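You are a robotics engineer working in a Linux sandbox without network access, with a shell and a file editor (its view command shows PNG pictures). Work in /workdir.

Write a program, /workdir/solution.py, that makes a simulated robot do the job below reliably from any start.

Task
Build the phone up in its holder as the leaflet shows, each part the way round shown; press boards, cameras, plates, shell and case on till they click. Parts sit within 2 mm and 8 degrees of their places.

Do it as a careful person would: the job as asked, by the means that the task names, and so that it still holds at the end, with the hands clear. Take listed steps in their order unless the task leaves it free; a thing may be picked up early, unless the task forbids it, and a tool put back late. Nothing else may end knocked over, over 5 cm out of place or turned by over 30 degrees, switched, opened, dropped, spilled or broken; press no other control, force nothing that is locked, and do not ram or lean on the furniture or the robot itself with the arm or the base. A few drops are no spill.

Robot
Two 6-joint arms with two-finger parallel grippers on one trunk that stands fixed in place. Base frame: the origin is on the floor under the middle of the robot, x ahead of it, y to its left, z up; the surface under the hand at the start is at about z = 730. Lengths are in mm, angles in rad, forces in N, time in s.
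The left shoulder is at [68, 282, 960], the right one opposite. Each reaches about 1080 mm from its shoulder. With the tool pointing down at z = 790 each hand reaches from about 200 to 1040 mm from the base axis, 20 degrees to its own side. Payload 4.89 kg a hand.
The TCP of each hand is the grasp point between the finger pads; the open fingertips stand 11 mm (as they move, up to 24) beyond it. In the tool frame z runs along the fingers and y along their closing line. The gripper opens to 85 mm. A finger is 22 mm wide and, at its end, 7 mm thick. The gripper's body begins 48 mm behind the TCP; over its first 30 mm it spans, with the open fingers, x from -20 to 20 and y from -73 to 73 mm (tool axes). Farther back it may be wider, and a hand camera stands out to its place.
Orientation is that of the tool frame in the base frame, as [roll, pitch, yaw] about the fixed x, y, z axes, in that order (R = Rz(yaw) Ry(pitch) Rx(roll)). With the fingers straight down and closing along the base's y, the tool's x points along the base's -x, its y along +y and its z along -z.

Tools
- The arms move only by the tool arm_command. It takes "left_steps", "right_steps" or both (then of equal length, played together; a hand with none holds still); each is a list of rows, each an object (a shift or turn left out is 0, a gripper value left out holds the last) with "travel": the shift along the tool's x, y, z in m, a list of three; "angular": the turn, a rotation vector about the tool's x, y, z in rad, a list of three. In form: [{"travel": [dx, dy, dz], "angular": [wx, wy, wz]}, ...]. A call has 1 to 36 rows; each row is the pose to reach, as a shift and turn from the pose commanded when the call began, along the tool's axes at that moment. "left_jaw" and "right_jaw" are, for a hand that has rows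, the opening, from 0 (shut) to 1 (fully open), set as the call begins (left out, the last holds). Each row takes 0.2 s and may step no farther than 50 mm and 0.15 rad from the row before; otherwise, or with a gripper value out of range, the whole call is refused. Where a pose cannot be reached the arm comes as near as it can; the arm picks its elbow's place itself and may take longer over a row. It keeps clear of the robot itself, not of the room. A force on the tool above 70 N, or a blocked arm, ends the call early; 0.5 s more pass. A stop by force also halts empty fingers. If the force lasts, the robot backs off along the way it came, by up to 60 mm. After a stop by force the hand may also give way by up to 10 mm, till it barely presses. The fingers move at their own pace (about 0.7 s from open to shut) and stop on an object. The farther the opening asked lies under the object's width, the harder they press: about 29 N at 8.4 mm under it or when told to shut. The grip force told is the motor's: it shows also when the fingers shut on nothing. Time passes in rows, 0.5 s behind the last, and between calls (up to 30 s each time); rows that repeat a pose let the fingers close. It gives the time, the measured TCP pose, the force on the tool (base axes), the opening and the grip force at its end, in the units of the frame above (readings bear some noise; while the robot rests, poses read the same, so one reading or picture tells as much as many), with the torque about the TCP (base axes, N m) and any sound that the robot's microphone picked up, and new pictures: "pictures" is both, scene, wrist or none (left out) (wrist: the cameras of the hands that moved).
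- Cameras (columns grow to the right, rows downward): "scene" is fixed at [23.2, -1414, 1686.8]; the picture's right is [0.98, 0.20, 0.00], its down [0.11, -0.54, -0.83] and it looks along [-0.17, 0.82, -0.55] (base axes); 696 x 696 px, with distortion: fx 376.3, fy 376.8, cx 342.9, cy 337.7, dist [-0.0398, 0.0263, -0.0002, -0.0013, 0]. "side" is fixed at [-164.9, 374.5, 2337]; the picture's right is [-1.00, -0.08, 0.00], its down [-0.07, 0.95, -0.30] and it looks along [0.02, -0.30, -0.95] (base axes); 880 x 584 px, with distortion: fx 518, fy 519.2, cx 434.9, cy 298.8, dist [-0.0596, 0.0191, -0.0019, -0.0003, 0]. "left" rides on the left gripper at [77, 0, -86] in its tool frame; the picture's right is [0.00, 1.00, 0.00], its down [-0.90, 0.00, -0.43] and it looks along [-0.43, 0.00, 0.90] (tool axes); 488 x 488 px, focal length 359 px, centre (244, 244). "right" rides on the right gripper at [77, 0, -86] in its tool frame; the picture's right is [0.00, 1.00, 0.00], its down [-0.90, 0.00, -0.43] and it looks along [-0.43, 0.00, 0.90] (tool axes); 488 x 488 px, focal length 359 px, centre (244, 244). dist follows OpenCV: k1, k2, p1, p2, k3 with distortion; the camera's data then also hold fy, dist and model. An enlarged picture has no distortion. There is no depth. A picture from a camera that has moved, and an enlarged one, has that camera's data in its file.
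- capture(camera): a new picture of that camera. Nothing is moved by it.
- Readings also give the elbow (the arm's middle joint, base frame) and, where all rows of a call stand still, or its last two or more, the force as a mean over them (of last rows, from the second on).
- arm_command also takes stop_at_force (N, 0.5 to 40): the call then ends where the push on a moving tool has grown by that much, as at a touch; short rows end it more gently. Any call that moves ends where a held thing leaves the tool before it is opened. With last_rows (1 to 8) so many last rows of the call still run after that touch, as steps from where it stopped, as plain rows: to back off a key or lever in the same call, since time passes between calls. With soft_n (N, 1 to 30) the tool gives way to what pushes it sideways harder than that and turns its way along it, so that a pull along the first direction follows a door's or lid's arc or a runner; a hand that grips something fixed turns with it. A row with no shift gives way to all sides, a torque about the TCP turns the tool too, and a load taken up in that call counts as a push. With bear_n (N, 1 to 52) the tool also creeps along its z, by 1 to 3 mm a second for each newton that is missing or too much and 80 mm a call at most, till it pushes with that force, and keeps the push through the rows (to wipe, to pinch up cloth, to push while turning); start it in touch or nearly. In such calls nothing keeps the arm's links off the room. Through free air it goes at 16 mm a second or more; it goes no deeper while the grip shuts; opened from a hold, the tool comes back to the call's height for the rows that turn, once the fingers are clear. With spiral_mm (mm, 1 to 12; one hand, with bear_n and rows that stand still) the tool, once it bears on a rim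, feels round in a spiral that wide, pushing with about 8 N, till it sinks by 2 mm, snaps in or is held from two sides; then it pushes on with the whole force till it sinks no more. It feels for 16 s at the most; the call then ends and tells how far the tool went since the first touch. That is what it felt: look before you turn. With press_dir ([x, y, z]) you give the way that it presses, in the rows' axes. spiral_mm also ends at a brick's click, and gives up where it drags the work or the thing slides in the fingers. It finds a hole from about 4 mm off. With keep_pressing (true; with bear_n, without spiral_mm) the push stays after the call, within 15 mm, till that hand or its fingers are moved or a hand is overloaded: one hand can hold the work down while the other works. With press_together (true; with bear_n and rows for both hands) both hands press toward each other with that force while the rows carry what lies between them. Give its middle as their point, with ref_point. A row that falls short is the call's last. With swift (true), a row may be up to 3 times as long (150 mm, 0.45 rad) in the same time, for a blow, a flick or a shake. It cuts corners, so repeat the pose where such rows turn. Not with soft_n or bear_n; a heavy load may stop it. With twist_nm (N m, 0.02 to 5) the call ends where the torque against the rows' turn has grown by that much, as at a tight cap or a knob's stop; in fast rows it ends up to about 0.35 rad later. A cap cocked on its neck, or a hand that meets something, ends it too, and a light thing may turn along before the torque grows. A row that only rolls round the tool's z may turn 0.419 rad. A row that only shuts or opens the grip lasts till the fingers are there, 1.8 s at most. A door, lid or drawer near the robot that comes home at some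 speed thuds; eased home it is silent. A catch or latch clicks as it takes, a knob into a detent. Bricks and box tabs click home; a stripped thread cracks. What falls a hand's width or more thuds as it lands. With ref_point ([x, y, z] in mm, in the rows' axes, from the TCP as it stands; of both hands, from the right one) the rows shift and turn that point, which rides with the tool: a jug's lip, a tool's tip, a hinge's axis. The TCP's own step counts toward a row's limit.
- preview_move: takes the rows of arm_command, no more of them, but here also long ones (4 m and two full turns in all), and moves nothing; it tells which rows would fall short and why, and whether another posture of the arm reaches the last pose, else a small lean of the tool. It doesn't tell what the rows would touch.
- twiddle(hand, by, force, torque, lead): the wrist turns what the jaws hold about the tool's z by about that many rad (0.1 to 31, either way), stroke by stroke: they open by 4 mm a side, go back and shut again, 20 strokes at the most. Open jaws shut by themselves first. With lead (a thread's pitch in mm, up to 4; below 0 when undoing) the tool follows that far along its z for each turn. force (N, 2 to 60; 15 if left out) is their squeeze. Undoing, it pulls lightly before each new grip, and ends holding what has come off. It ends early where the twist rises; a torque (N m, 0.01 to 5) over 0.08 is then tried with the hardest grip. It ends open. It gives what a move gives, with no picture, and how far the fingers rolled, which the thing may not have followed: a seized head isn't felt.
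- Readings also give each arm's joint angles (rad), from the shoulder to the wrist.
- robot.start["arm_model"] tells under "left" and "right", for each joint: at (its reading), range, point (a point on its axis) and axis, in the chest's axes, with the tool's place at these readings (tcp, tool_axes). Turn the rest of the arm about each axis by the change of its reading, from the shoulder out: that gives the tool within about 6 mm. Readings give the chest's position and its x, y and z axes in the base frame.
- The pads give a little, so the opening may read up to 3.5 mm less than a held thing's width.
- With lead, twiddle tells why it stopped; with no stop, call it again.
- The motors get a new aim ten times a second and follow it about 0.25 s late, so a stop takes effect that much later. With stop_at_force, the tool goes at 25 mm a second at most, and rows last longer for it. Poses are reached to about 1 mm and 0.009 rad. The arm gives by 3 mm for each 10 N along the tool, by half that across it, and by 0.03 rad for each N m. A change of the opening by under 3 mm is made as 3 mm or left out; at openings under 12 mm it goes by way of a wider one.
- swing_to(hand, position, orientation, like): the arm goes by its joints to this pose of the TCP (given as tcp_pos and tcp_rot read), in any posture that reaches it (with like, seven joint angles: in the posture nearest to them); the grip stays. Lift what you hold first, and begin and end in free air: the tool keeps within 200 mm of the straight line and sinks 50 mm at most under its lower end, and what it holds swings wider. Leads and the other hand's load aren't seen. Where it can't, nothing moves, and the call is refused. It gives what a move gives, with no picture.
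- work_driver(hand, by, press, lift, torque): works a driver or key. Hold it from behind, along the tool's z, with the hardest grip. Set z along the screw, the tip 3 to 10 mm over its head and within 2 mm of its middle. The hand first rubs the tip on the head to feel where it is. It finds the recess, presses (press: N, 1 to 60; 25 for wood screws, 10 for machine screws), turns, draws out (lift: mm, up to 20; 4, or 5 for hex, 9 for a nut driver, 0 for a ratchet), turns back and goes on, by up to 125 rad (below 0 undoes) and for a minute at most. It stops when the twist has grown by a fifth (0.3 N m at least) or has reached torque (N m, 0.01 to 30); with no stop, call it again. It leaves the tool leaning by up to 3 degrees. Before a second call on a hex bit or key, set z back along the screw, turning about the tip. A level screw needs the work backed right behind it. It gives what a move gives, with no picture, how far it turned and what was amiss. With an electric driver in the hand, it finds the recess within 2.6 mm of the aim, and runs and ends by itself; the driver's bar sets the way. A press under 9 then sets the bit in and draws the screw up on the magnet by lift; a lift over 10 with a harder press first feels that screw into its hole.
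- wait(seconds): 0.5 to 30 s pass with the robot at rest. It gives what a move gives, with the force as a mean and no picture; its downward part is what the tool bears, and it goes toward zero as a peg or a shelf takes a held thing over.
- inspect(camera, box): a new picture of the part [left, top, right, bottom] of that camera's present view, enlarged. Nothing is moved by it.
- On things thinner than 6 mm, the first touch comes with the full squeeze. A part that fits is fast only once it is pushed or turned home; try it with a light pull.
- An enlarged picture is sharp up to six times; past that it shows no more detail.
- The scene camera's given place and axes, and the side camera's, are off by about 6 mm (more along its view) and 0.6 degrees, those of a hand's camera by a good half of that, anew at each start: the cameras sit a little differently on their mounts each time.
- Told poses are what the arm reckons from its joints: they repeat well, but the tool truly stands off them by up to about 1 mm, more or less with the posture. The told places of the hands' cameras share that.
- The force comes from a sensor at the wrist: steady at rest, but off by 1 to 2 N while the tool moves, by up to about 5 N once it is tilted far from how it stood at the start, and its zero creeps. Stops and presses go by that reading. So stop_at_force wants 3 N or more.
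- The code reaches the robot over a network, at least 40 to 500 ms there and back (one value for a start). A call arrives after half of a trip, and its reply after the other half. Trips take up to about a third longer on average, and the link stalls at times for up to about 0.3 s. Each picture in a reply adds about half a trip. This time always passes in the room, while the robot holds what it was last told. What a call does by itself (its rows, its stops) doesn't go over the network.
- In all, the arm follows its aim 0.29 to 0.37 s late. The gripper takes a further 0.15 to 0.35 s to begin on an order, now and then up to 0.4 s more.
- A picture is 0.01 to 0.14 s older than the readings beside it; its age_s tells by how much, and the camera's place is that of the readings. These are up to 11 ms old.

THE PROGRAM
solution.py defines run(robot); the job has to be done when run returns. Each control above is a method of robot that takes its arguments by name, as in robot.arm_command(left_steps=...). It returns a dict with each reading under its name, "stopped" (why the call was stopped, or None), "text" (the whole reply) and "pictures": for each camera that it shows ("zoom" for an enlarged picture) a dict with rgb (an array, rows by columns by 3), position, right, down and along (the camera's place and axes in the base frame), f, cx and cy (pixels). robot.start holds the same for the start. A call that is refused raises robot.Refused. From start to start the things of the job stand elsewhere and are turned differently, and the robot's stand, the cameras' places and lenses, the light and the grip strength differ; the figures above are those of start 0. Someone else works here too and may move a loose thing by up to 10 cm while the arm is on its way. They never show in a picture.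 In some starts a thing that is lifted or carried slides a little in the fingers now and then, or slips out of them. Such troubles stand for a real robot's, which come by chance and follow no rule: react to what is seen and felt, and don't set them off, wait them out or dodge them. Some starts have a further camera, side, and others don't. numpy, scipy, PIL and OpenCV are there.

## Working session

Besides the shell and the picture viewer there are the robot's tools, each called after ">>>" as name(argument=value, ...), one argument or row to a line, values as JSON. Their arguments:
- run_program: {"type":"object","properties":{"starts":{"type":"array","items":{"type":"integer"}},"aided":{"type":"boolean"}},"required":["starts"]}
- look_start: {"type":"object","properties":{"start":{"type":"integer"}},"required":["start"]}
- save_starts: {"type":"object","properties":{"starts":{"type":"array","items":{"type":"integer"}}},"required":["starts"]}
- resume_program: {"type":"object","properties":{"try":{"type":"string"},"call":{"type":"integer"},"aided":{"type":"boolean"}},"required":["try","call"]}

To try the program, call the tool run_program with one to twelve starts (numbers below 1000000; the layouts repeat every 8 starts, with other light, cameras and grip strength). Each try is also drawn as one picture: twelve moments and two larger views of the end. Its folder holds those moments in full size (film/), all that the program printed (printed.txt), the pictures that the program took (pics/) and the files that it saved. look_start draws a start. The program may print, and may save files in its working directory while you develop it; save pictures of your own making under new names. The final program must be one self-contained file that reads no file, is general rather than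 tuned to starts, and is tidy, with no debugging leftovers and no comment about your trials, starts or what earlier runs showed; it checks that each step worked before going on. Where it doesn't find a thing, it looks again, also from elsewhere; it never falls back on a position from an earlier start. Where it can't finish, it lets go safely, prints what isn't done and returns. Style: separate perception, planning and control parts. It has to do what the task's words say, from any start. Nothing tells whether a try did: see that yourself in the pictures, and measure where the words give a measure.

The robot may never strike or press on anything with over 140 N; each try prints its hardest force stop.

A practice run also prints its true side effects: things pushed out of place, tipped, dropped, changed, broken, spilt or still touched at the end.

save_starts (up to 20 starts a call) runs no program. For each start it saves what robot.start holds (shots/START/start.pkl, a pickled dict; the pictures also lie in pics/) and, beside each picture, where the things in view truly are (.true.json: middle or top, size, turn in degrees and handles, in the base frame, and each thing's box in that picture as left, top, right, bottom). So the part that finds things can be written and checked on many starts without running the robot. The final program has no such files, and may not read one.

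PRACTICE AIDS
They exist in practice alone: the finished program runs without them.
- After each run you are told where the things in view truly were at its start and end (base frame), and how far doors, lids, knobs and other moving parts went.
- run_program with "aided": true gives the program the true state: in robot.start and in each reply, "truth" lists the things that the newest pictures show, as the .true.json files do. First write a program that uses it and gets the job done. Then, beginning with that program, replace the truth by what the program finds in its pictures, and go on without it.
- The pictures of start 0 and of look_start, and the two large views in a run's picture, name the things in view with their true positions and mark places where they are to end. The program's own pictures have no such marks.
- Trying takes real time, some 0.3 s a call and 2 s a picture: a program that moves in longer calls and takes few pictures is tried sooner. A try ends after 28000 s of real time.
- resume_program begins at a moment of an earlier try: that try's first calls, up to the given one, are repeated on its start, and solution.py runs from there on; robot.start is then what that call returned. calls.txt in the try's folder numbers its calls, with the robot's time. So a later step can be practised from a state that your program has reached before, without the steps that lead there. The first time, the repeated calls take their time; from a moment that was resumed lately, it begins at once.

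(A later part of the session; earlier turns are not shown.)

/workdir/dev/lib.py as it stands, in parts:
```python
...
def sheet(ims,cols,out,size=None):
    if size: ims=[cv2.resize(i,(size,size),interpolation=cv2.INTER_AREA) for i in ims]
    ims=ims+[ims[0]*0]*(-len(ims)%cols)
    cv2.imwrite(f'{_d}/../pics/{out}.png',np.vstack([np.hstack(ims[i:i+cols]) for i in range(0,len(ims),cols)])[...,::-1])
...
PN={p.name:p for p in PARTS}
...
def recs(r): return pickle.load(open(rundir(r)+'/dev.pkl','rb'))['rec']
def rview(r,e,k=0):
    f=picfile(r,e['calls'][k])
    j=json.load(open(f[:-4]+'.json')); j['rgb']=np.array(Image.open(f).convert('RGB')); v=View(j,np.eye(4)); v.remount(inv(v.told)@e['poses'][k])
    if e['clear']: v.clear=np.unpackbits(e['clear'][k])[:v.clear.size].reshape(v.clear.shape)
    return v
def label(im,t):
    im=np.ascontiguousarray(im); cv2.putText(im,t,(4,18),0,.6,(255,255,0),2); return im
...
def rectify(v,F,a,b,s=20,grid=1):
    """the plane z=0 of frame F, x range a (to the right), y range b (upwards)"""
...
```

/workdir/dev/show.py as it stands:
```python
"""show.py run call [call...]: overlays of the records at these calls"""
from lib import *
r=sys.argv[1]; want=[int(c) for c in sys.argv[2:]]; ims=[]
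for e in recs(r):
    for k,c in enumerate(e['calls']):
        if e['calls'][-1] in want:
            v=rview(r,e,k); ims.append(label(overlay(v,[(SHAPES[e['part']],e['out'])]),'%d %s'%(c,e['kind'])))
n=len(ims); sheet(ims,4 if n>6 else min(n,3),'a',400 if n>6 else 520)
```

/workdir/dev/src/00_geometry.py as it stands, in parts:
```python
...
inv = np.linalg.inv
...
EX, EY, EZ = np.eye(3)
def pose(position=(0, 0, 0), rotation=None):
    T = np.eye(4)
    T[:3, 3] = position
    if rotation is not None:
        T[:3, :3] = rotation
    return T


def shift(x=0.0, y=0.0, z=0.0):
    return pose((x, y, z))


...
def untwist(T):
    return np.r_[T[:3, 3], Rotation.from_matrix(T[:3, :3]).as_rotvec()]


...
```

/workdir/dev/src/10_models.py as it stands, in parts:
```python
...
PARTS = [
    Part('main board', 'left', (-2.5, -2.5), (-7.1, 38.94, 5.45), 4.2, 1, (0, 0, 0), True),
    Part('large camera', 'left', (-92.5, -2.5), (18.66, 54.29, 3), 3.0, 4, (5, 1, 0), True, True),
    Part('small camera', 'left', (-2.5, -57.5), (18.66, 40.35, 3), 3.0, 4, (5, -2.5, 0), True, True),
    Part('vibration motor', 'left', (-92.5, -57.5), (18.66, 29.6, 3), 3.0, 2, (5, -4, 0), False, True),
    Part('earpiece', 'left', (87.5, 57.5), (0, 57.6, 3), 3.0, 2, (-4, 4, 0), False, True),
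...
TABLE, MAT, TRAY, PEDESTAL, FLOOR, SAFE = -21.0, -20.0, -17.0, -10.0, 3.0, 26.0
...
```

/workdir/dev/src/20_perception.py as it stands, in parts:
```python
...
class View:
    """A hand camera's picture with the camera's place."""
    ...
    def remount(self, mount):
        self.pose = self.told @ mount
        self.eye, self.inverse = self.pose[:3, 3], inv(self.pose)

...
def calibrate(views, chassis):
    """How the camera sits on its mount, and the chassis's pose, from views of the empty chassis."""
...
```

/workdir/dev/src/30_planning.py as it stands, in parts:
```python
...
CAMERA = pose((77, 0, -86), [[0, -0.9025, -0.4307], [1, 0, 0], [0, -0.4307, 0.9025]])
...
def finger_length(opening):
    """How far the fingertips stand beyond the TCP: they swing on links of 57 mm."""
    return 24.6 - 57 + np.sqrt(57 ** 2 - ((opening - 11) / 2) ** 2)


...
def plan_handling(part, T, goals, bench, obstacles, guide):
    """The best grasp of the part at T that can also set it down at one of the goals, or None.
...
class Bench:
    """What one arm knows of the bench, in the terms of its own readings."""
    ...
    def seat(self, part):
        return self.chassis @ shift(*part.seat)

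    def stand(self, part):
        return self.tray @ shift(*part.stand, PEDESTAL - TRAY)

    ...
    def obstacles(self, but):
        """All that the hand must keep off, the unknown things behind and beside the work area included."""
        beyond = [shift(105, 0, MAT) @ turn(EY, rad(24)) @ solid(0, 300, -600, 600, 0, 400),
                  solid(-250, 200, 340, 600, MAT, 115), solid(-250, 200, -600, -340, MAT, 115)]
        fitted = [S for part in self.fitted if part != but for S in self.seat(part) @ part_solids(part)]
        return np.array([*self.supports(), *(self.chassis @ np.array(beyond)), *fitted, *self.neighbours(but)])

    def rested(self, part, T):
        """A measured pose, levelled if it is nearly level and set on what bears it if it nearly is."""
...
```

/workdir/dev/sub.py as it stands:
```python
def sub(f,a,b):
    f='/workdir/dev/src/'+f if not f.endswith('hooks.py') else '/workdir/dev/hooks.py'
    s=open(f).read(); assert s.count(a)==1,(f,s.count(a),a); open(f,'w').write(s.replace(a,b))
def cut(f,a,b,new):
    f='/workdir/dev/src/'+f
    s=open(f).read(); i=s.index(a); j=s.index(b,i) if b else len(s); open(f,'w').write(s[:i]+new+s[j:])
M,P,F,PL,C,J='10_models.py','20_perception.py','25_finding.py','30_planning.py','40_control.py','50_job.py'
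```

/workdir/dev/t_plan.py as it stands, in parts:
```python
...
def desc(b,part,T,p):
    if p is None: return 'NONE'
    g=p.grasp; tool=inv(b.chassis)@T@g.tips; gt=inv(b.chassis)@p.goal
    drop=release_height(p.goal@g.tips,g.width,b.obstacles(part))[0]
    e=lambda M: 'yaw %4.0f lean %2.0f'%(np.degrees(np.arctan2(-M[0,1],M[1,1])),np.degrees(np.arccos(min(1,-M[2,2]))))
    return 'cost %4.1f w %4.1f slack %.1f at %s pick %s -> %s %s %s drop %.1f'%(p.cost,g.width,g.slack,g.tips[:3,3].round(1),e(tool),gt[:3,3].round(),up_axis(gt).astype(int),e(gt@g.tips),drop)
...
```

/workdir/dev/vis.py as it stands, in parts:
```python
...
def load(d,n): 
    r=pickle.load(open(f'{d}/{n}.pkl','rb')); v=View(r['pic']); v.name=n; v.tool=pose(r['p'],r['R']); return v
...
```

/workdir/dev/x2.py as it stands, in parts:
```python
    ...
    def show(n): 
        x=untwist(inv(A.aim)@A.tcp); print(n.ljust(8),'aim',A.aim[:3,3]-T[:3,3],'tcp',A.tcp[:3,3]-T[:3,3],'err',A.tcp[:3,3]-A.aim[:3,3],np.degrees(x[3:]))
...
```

View /workdir/pics/a.png

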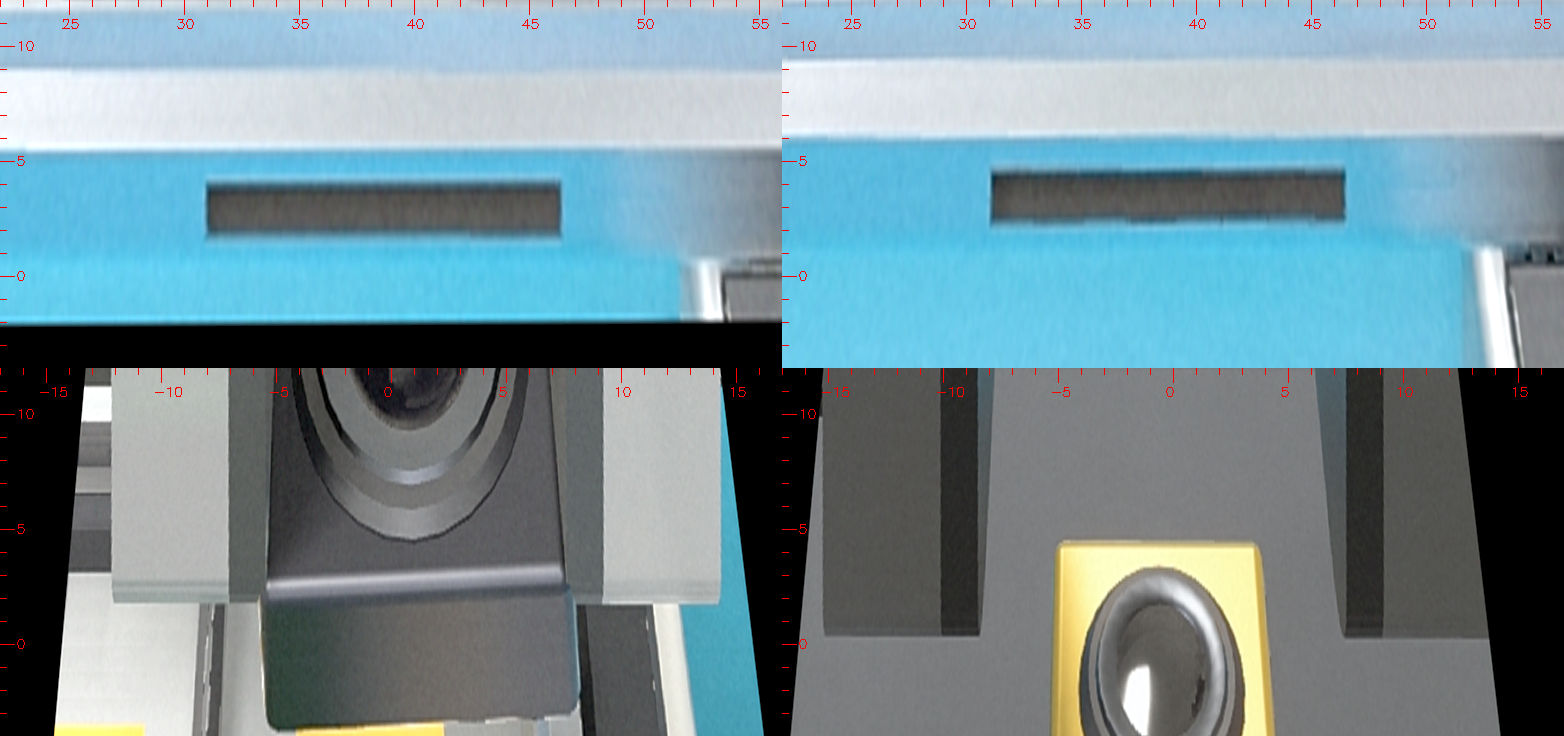

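```bash
cd /workdir/dev; cat > t_v.py <<'E'
from lib import *
r='009_start2'; R={e['calls'][-1]:e for e in recs(r)}; ims=[]
for c,w in ((42,31.3),(48,26.4),(53,26),(65,31.3),(71,26),(76,26),(105,18.4),(111,13.6),(116,13.6),(145,15.6),(151,10),(156,10)):
    e=R[c]; v=rview(r,e); F=e['tool']@pose((11,0,finger_length(w)-.18),np.c_[EY,-EZ,-EX]); ims.append(label(rectify(v,F,(-22,22),(-4,12),13),'          %d'%c))
    print(c,untwist(inv(e['tool']@CAMERA)@v.told)[:3])
sheet(ims,3,'a')
E
python t_v.py
```

```text
42 [ 0.97 -0.41  0.87]
48 [ 0.71 -0.95  0.59]
53 [ 0.75 -0.71  0.35]
65 [ 0.8  -0.76  0.73]
71 [ 0.98 -0.85  0.73]
76 [ 0.89 -0.38  0.63]
105 [ 0.86 -0.71  0.39]
111 [ 0.76 -0.79  0.57]
116 [ 1.1  -1.    0.81]
145 [-0.88 -1.09  0.49]
151 [-0.78 -0.94  0.55]
156 [-0.83 -1.14  0.58]
```

View /workdir/pics/a.png

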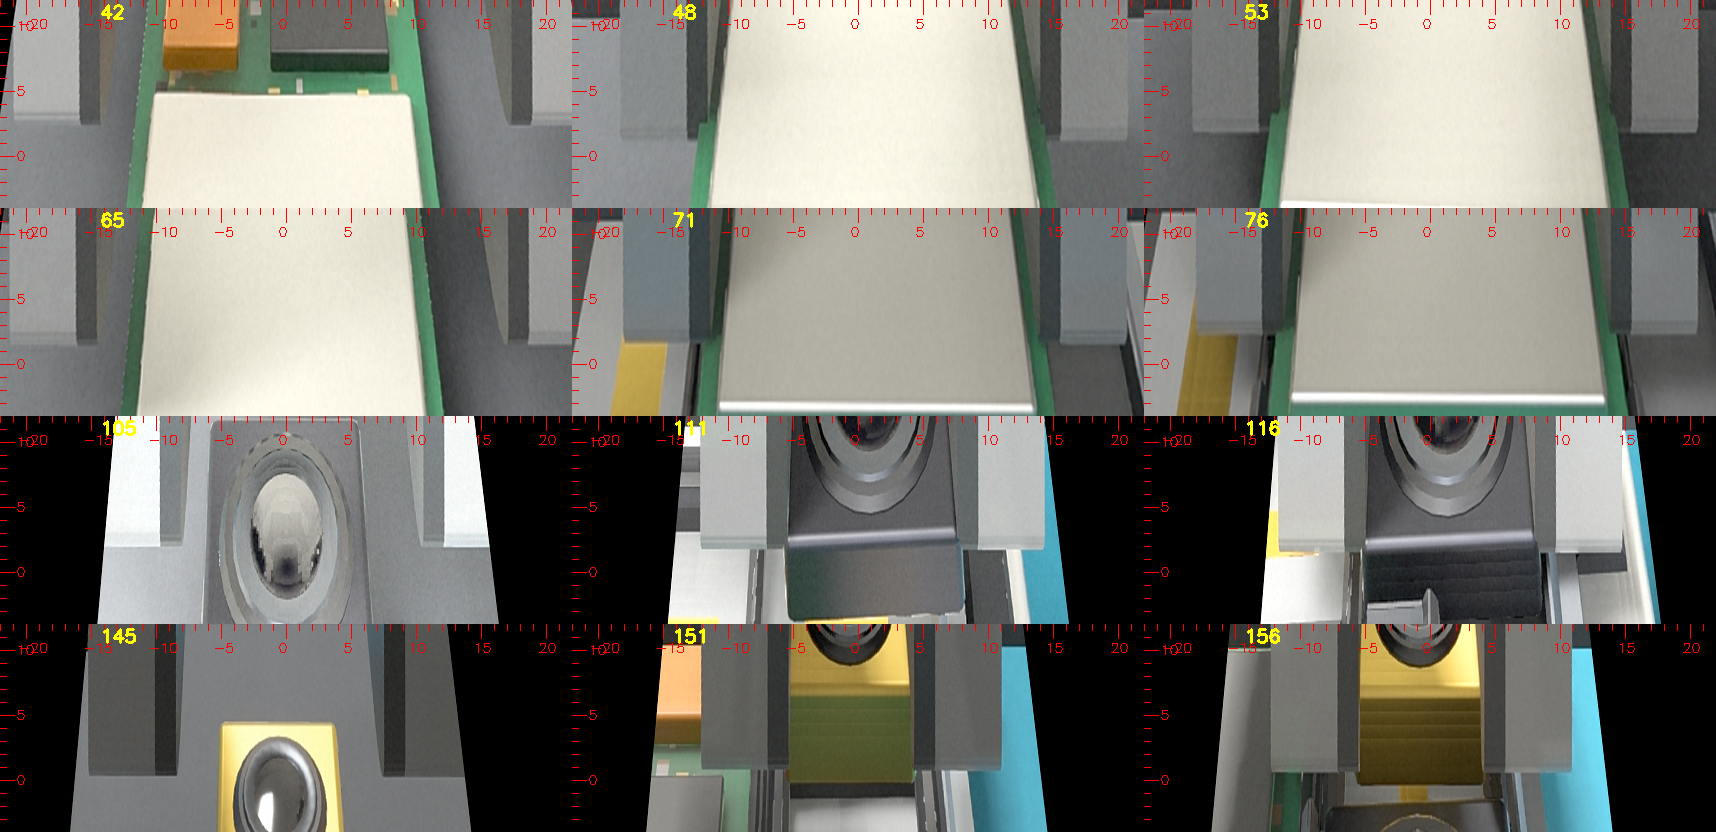

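```bash
cd /workdir/dev; cat > t_v.py <<'E'
from lib import *
print(pickle.load(open('../runs/005_start8/lcal0.pkl','rb')).keys())
print(json.load(open('../start0/pics/000_left.json')),json.load(open('../start0/pics/000_right.json')))
for e in recs('009_start2'):
    if e['tool'] is not None:
        v=rview('009_start2',e); d=v.told@inv(CAMERA); print(e['calls'],e['tool'][:3,3].round(),(d[:3,3]-e['tool'][:3,3]),np.degrees(untwist(inv(e['tool'])@d)[3:]))
E
python t_v.py; cat base.py | head -70; ls ../runs/004_start3 | head -30; ls ../shots 2>/dev/null
```

```text
dict_keys(['pic', 'p', 'R', 'truth'])
{'position': [459.3, 313.7, 1126.0], 'right': [-0.0004, 1.0, 0.0018], 'down': [0.9025, -0.0004, 0.4305], 'along': [0.4305, 0.0018, -0.9025], 'f': 358.7, 'cx': 244.0, 'cy': 244.0, 'age_s': 0.018} {'position': [516.1, -249.7, 1153.5], 'right': [0.0002, 1.0, 0.0013], 'down': [0.9032, -0.0008, 0.4293], 'along': [0.4293, 0.001, -0.9032], 'f': 358.7, 'cx': 244.0, 'cy': 244.0, 'age_s': 0.026}
[42] [554. 197. 776.] [-0.25  1.28 -0.95] [-0.19  0.03 -0.  ]
[48] [530. 198. 791.] [-0.47  0.94 -1.14] [-0.18  0.06  0.03]
[53] [528. 196. 763.] [-0.36  0.9  -0.75] [-0.13  0.03  0.04]
[65] [530. 198. 774.] [-0.48  0.99 -1.1 ] [-0.18  0.08  0.06]
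[71] [572.  40. 790.] [-0.46  1.04 -1.03] [-0.08 -0.    0.04]
[76] [572.  38. 782.] [-0.18  1.05 -0.8 ] [-0.12  0.06  0.03]
[105] [444. 196. 778.] [-0.5   0.98 -0.67] [-0.11  0.02  0.03]
[111] [603.  56. 794.] [-0.5   0.86 -0.88] [-0.1   0.02  0.04]
[116] [604.  56. 782.] [-0.49  1.21 -1.21] [-0.14 -0.03  0.01]
[145] [530. 141. 779.] [-0.71  0.82 -1.41] [-0.07  0.22 -0.04]
[151] [599.  42. 793.] [-0.75  0.63 -1.29] [-0.    0.18 -0.03]
[156] [600.  41. 784.] [-0.93  0.68 -1.34] [-0.    0.12  0.06]
import numpy as np, pickle, time
from scipy.spatial.transform import Rotation as Rot
from PIL import Image

DOWN = np.diag([-1.0, 1.0, -1.0])
CAM_AT = np.array([77.0, 0, -86.0])
def rz(a): return Rot.from_euler('z', a).as_matrix()
def ry(a): return Rot.from_euler('y', a).as_matrix()
def rx(a): return Rot.from_euler('x', a).as_matrix()
rad = np.radians

class Arm:
    def __init__(s, robot, side):
        s.robot, s.side = robot, side
        s.take(robot.start); s.sync()
    def take(s, r):
        s.r = r
        s.p = np.array(r[s.side + '_tcp_pos'], float)
        s.R = Rot.from_euler('xyz', r[s.side + '_tcp_rot']).as_matrix()
        s.f = np.array(r[s.side + '_contact_force'], float)
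        s.opening = r[s.side + '_opening']
    def sync(s):
        s.cp, s.cR = s.p.copy(), s.R.copy()
    def rows(s, poses):
        return [dict(travel=list(map(float, s.cR.T @ (p - s.cp) / 1000)), angular=list(map(float, Rot.from_matrix(s.cR.T @ R).as_rotvec()))) for p, R in poses]
    def line(s, p0, R0, p, R, step=45, turn=0.13):
        w = Rot.from_matrix(R0.T @ R).as_rotvec()
        n = int(max(1, np.ceil(np.linalg.norm(p - p0) / step), np.ceil(np.linalg.norm(w) / turn)))
        return [(p0 + (p - p0) * k / n, R0 @ Rot.from_rotvec(w * k / n).as_matrix()) for k in range(1, n + 1)]
    def play(s, poses, jaw=None, **kw):
        while poses:
            part, poses = poses[:36], poses[36:]
            a = {s.side + '_steps': s.rows(part)}
            if jaw is not None: a[s.side + '_jaw'] = float(np.clip(jaw / 85, 0, 1))
            r = s.robot.arm_command(**a, **kw)
            s.take(r)
            if r['stopped']:
                print('stopped:', r['stopped']); s.sync(); return r
            s.cp, s.cR = part[-1][0].copy(), part[-1][1].copy()
        return r
    def go(s, p=None, R=None, step=45, hold=0, **kw):
        p = s.cp if p is None else np.array(p, float); R = s.cR if R is None else R
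        return s.play(s.line(s.cp, s.cR, p, R, step) + [(p, R)] * hold, **kw)
    def cam_to(s, c, R, **kw):
        return s.go(np.array(c, float) - R @ CAM_AT, R, **kw)
    def snap(s, name, box=None):
        r = s.robot.capture(camera=s.side) if box is None else s.robot.inspect(camera=s.side, box=box)
        pic = r['pictures'][s.side if box is None else 'zoom']
        pickle.dump(dict(pic=pic, p=s.p, R=s.R, truth=r.get('truth')), open(name + '.pkl', 'wb'))
        return pic
def project(pic, P):
    d = np.asarray(P, float) - pic['position']
    z = d @ pic['along']
    return np.array([pic['cx'] + pic['f'] * (d @ pic['right']) / z, pic['cy'] + pic['f'] * (d @ pic['down']) / z])
AL = np.array([-0.43, 0, 0.903]); AL /= np.linalg.norm(AL)
def nomcam(A):
    return dict(position=A.p + A.R @ CAM_AT, right=A.R[:, 1], along=A.R @ AL, down=A.R @ np.cross(AL, [0, 1, 0]), f=358.7, cx=244, cy=244)
def zoom_at(A, P, name, half=41):
    u, v = project(nomcam(A), P)
    u = np.clip(u, half, 488 - half); v = np.clip(v, half, 488 - half)
    return A.snap(name, [int(u - half), int(v - half), int(u - half) + 2 * half, int(v - half) + 2 * half])
def view(A, P, yaw, pitch, dist, roll=0, **kw):
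    R = rz(rad(yaw)) @ rx(rad(roll)) @ ry(rad(pitch)) @ DOWN
    return A.cam_to(np.array(P, float) - dist * (R @ AL), R, hold=2, **kw)
bat.pkl
bat2.pkl
c00.pkl
c00a.pkl
c00b.pkl
c01.pkl
c02.pkl
c02a.pkl
c02b.pkl
c03.pkl
c03a.pkl
c03b.pkl
c04.pkl
c04a.pkl
c04b.pkl
c05.pkl
c06.pkl
c07.pkl
c08.pkl
c08a.pkl
c08b.pkl
c09.pkl
c09a.pkl
c09b.pkl
c10.pkl
c11.pkl
c11a.pkl
c11b.pkl
c12.pkl
c13.pkl
0
1
10
11
12
13
14
15
2
3
4
5
6
7
8
9
```

```bash
cd /workdir/dev; cat > t_v.py <<'E'
from lib import *
cal=pickle.load(open('cal.pkl','rb'))
for s in range(8,16):
  for h in 'lr':
    D=[pickle.load(open(f'../runs/005_start{s}/{h}cal{k}.pkl','rb')) for k in range(4)]
    V=[View(d['pic'],np.eye(4)) for d in D]; ds=[(v.told@inv(CAMERA))[:3,3]-d['p'] for v,d in zip(V,D)]
    for v,d in zip(V,D): v.told=pose(d['p'],d['R'])@CAMERA; v.remount(np.eye(4))
    m,C,q=calibrate(V,shift(580,0,750))
    print(s,h,*[d.round(1) for d in ds],'cam',(cal[s,h][1][:3,3]-(580,0,750)).round(1),'tcp',(C[:3,3]-(580,0,750)).round(1),'%.2f'%q)
E
python t_v.py
```

```text
8 l [ 0.7  0.2 -1.1] [ 0.6  0.2 -0.8] [ 0.5 -0.1 -0.7] [ 0.8  0.6 -0.7] cam [ 0.5  0.3 -0.6] tcp [-0.  -0.   0.4] 0.97
8 r [-0.1  0.4  0.4] [-0.1  0.3  0.6] [-0.1  0.2  0.6] [-0.1  0.2  0.5] cam [-0.5  0.3  0.9] tcp [-0.3  0.1  0.5] 0.98
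9 l [-0.6 -0.5 -1. ] [-0.6 -0.9 -1.3] [-0.6 -0.8 -1.4] [-0.5 -0.6 -1. ] cam [-0.6 -0.7 -1. ] tcp [-0.1 -0.1  0.1] 0.98
9 r [0.5 0.1 1. ] [0.6 0.  0.9] [0.3 0.  1. ] [ 0.6 -0.   0.4] cam [ 0.  -0.2  0.3] tcp [-0.6 -0.3 -0.5] 0.98
10 l [-0.6  0.6 -0.7] [-0.5  0.4 -1.3] [-0.9  0.2 -0.9] [-0.9  0.8 -0.9] cam [-1.   0.1 -0.9] tcp [-0.  -0.4  0.1] 0.96
10 r [ 0.4 -0.2  0.8] [0.2 0.2 0.4] [ 0.  -0.2  0.6] [ 0.3 -0.4  0.8] cam [-0.  -0.3  0.4] tcp [-0.2 -0.1 -0. ] 0.94
11 l [ 1.4 -0.2 -0.6] [ 1.2  0.4 -1.1] [ 0.9 -0.2 -0.9] [ 0.9  0.1 -1.3] cam [ 0.5  0.7 -1.3] tcp [-0.4  0.7  0.3] 0.97
11 r [0.3 0.2 0.8] [-0.1  0.5  0.8] [-0.3  0.2  0.4] [0.2 0.1 0.8] cam [-0.2  0.2  0.4] tcp [-0.2  0.2  0.1] 0.98
12 l [-0.9 -0.2 -1. ] [-0.7 -0.4 -1. ] [-0.5 -0.8 -0.9] [-1.  -0.4 -0.9] cam [-1.1  0.1 -0.9] tcp [-0.2  0.8 -0.4] 0.97
12 r [ 0.2 -0.3  0.5] [ 0.5 -0.1  0.6] [0.4 0.3 0.3] [ 0.3 -0.2  0.5] cam [-0.5 -0.4  0.2] tcp [-0.6 -0.5 -0.6] 0.96
13 l [-0.8  0.1 -0.9] [-0.7 -0.2 -1. ] [-0.9 -0.4 -1.1] [-0.8 -0.3 -1. ] cam [-0.9 -0.2 -1. ] tcp [-0.  -0.1 -0. ] 0.96
13 r [ 0.5 -0.5  0.7] [0.4 0.3 0.5] [0.  0.2 0.9] [ 0.2 -0.3  0.5] cam [0.3 0.1 0.9] tcp [0.3 0.  0.5] 0.97
14 l [ 0.6 -1.2 -6.3] [ 3.8 -1.3 -5.3] [ 0.5 -3.5 -5.6] [ 1.7  0.6 -6. ] cam [ 0.1 -1.3 -1.3] tcp [-0.5  0.  -0.4] 0.97
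14 r [0.5 0.4 0.6] [0.3 0.6 1.1] [0.6 0.6 0.6] [0.2 0.2 0.9] cam [0.5 0.2 0.5] tcp [ 0.1 -0.3 -0.1] 0.98
15 l [-0.6 -1.  -1.3] [-0.2 -0.9 -1. ] [-0.4 -1.2 -1. ] [-0.3 -0.7 -1. ] cam [-0.4 -0.8 -0.7] tcp [ 0.1  0.2 -0.4] 0.97
15 r [0.5 0.2 0.8] [0.3 0.  0.5] [0.3 0.3 0.9] [0.4 0.1 0.8] cam [ 0.5 -0.5  0.9] tcp [ 0.2 -0.7  0.4] 0.97
```

```bash
cd /workdir/dev
cat > t_v.py <<'E'
from t_plan import *
s=9; fitted=PARTS[:5]; b=Bench('left',cal[s,'l'][1],fitted); b.tray=b.chassis@shift(-47.5,197.5,TRAY)
b.loose={p:b.rested(p,fits[s,p.name]) for p in PARTS[5:] if p.side=='left'}
part=PARTS[5]; ob=b.obstacles(part)
for T in (b.stand(part),b.stand(PARTS[1])):
    print(desc(b,part,T,plan_handling(part,T,[(b.seat(part),0)],b.chassis,ob,part.guide)))
print(b.loose[PN['loudspeaker']][:3,3]-b.chassis[:3,3])
E
python t_v.py
```

```text
cost  6.9 w 18.8 slack 2.5 at [10.5  0.  -1.4] pick yaw    0 lean  0 -> [-13. -51.   3.] [0 0 1] yaw    0 lean  0 drop 6.2
cost  9.9 w 18.8 slack 1.2 at [10.5  0.  -1.4] pick yaw    0 lean  0 -> [-13. -51.   3.] [0 0 1] yaw    0 lean  0 drop 6.2
[-104.33  222.79  -17.  ]
```

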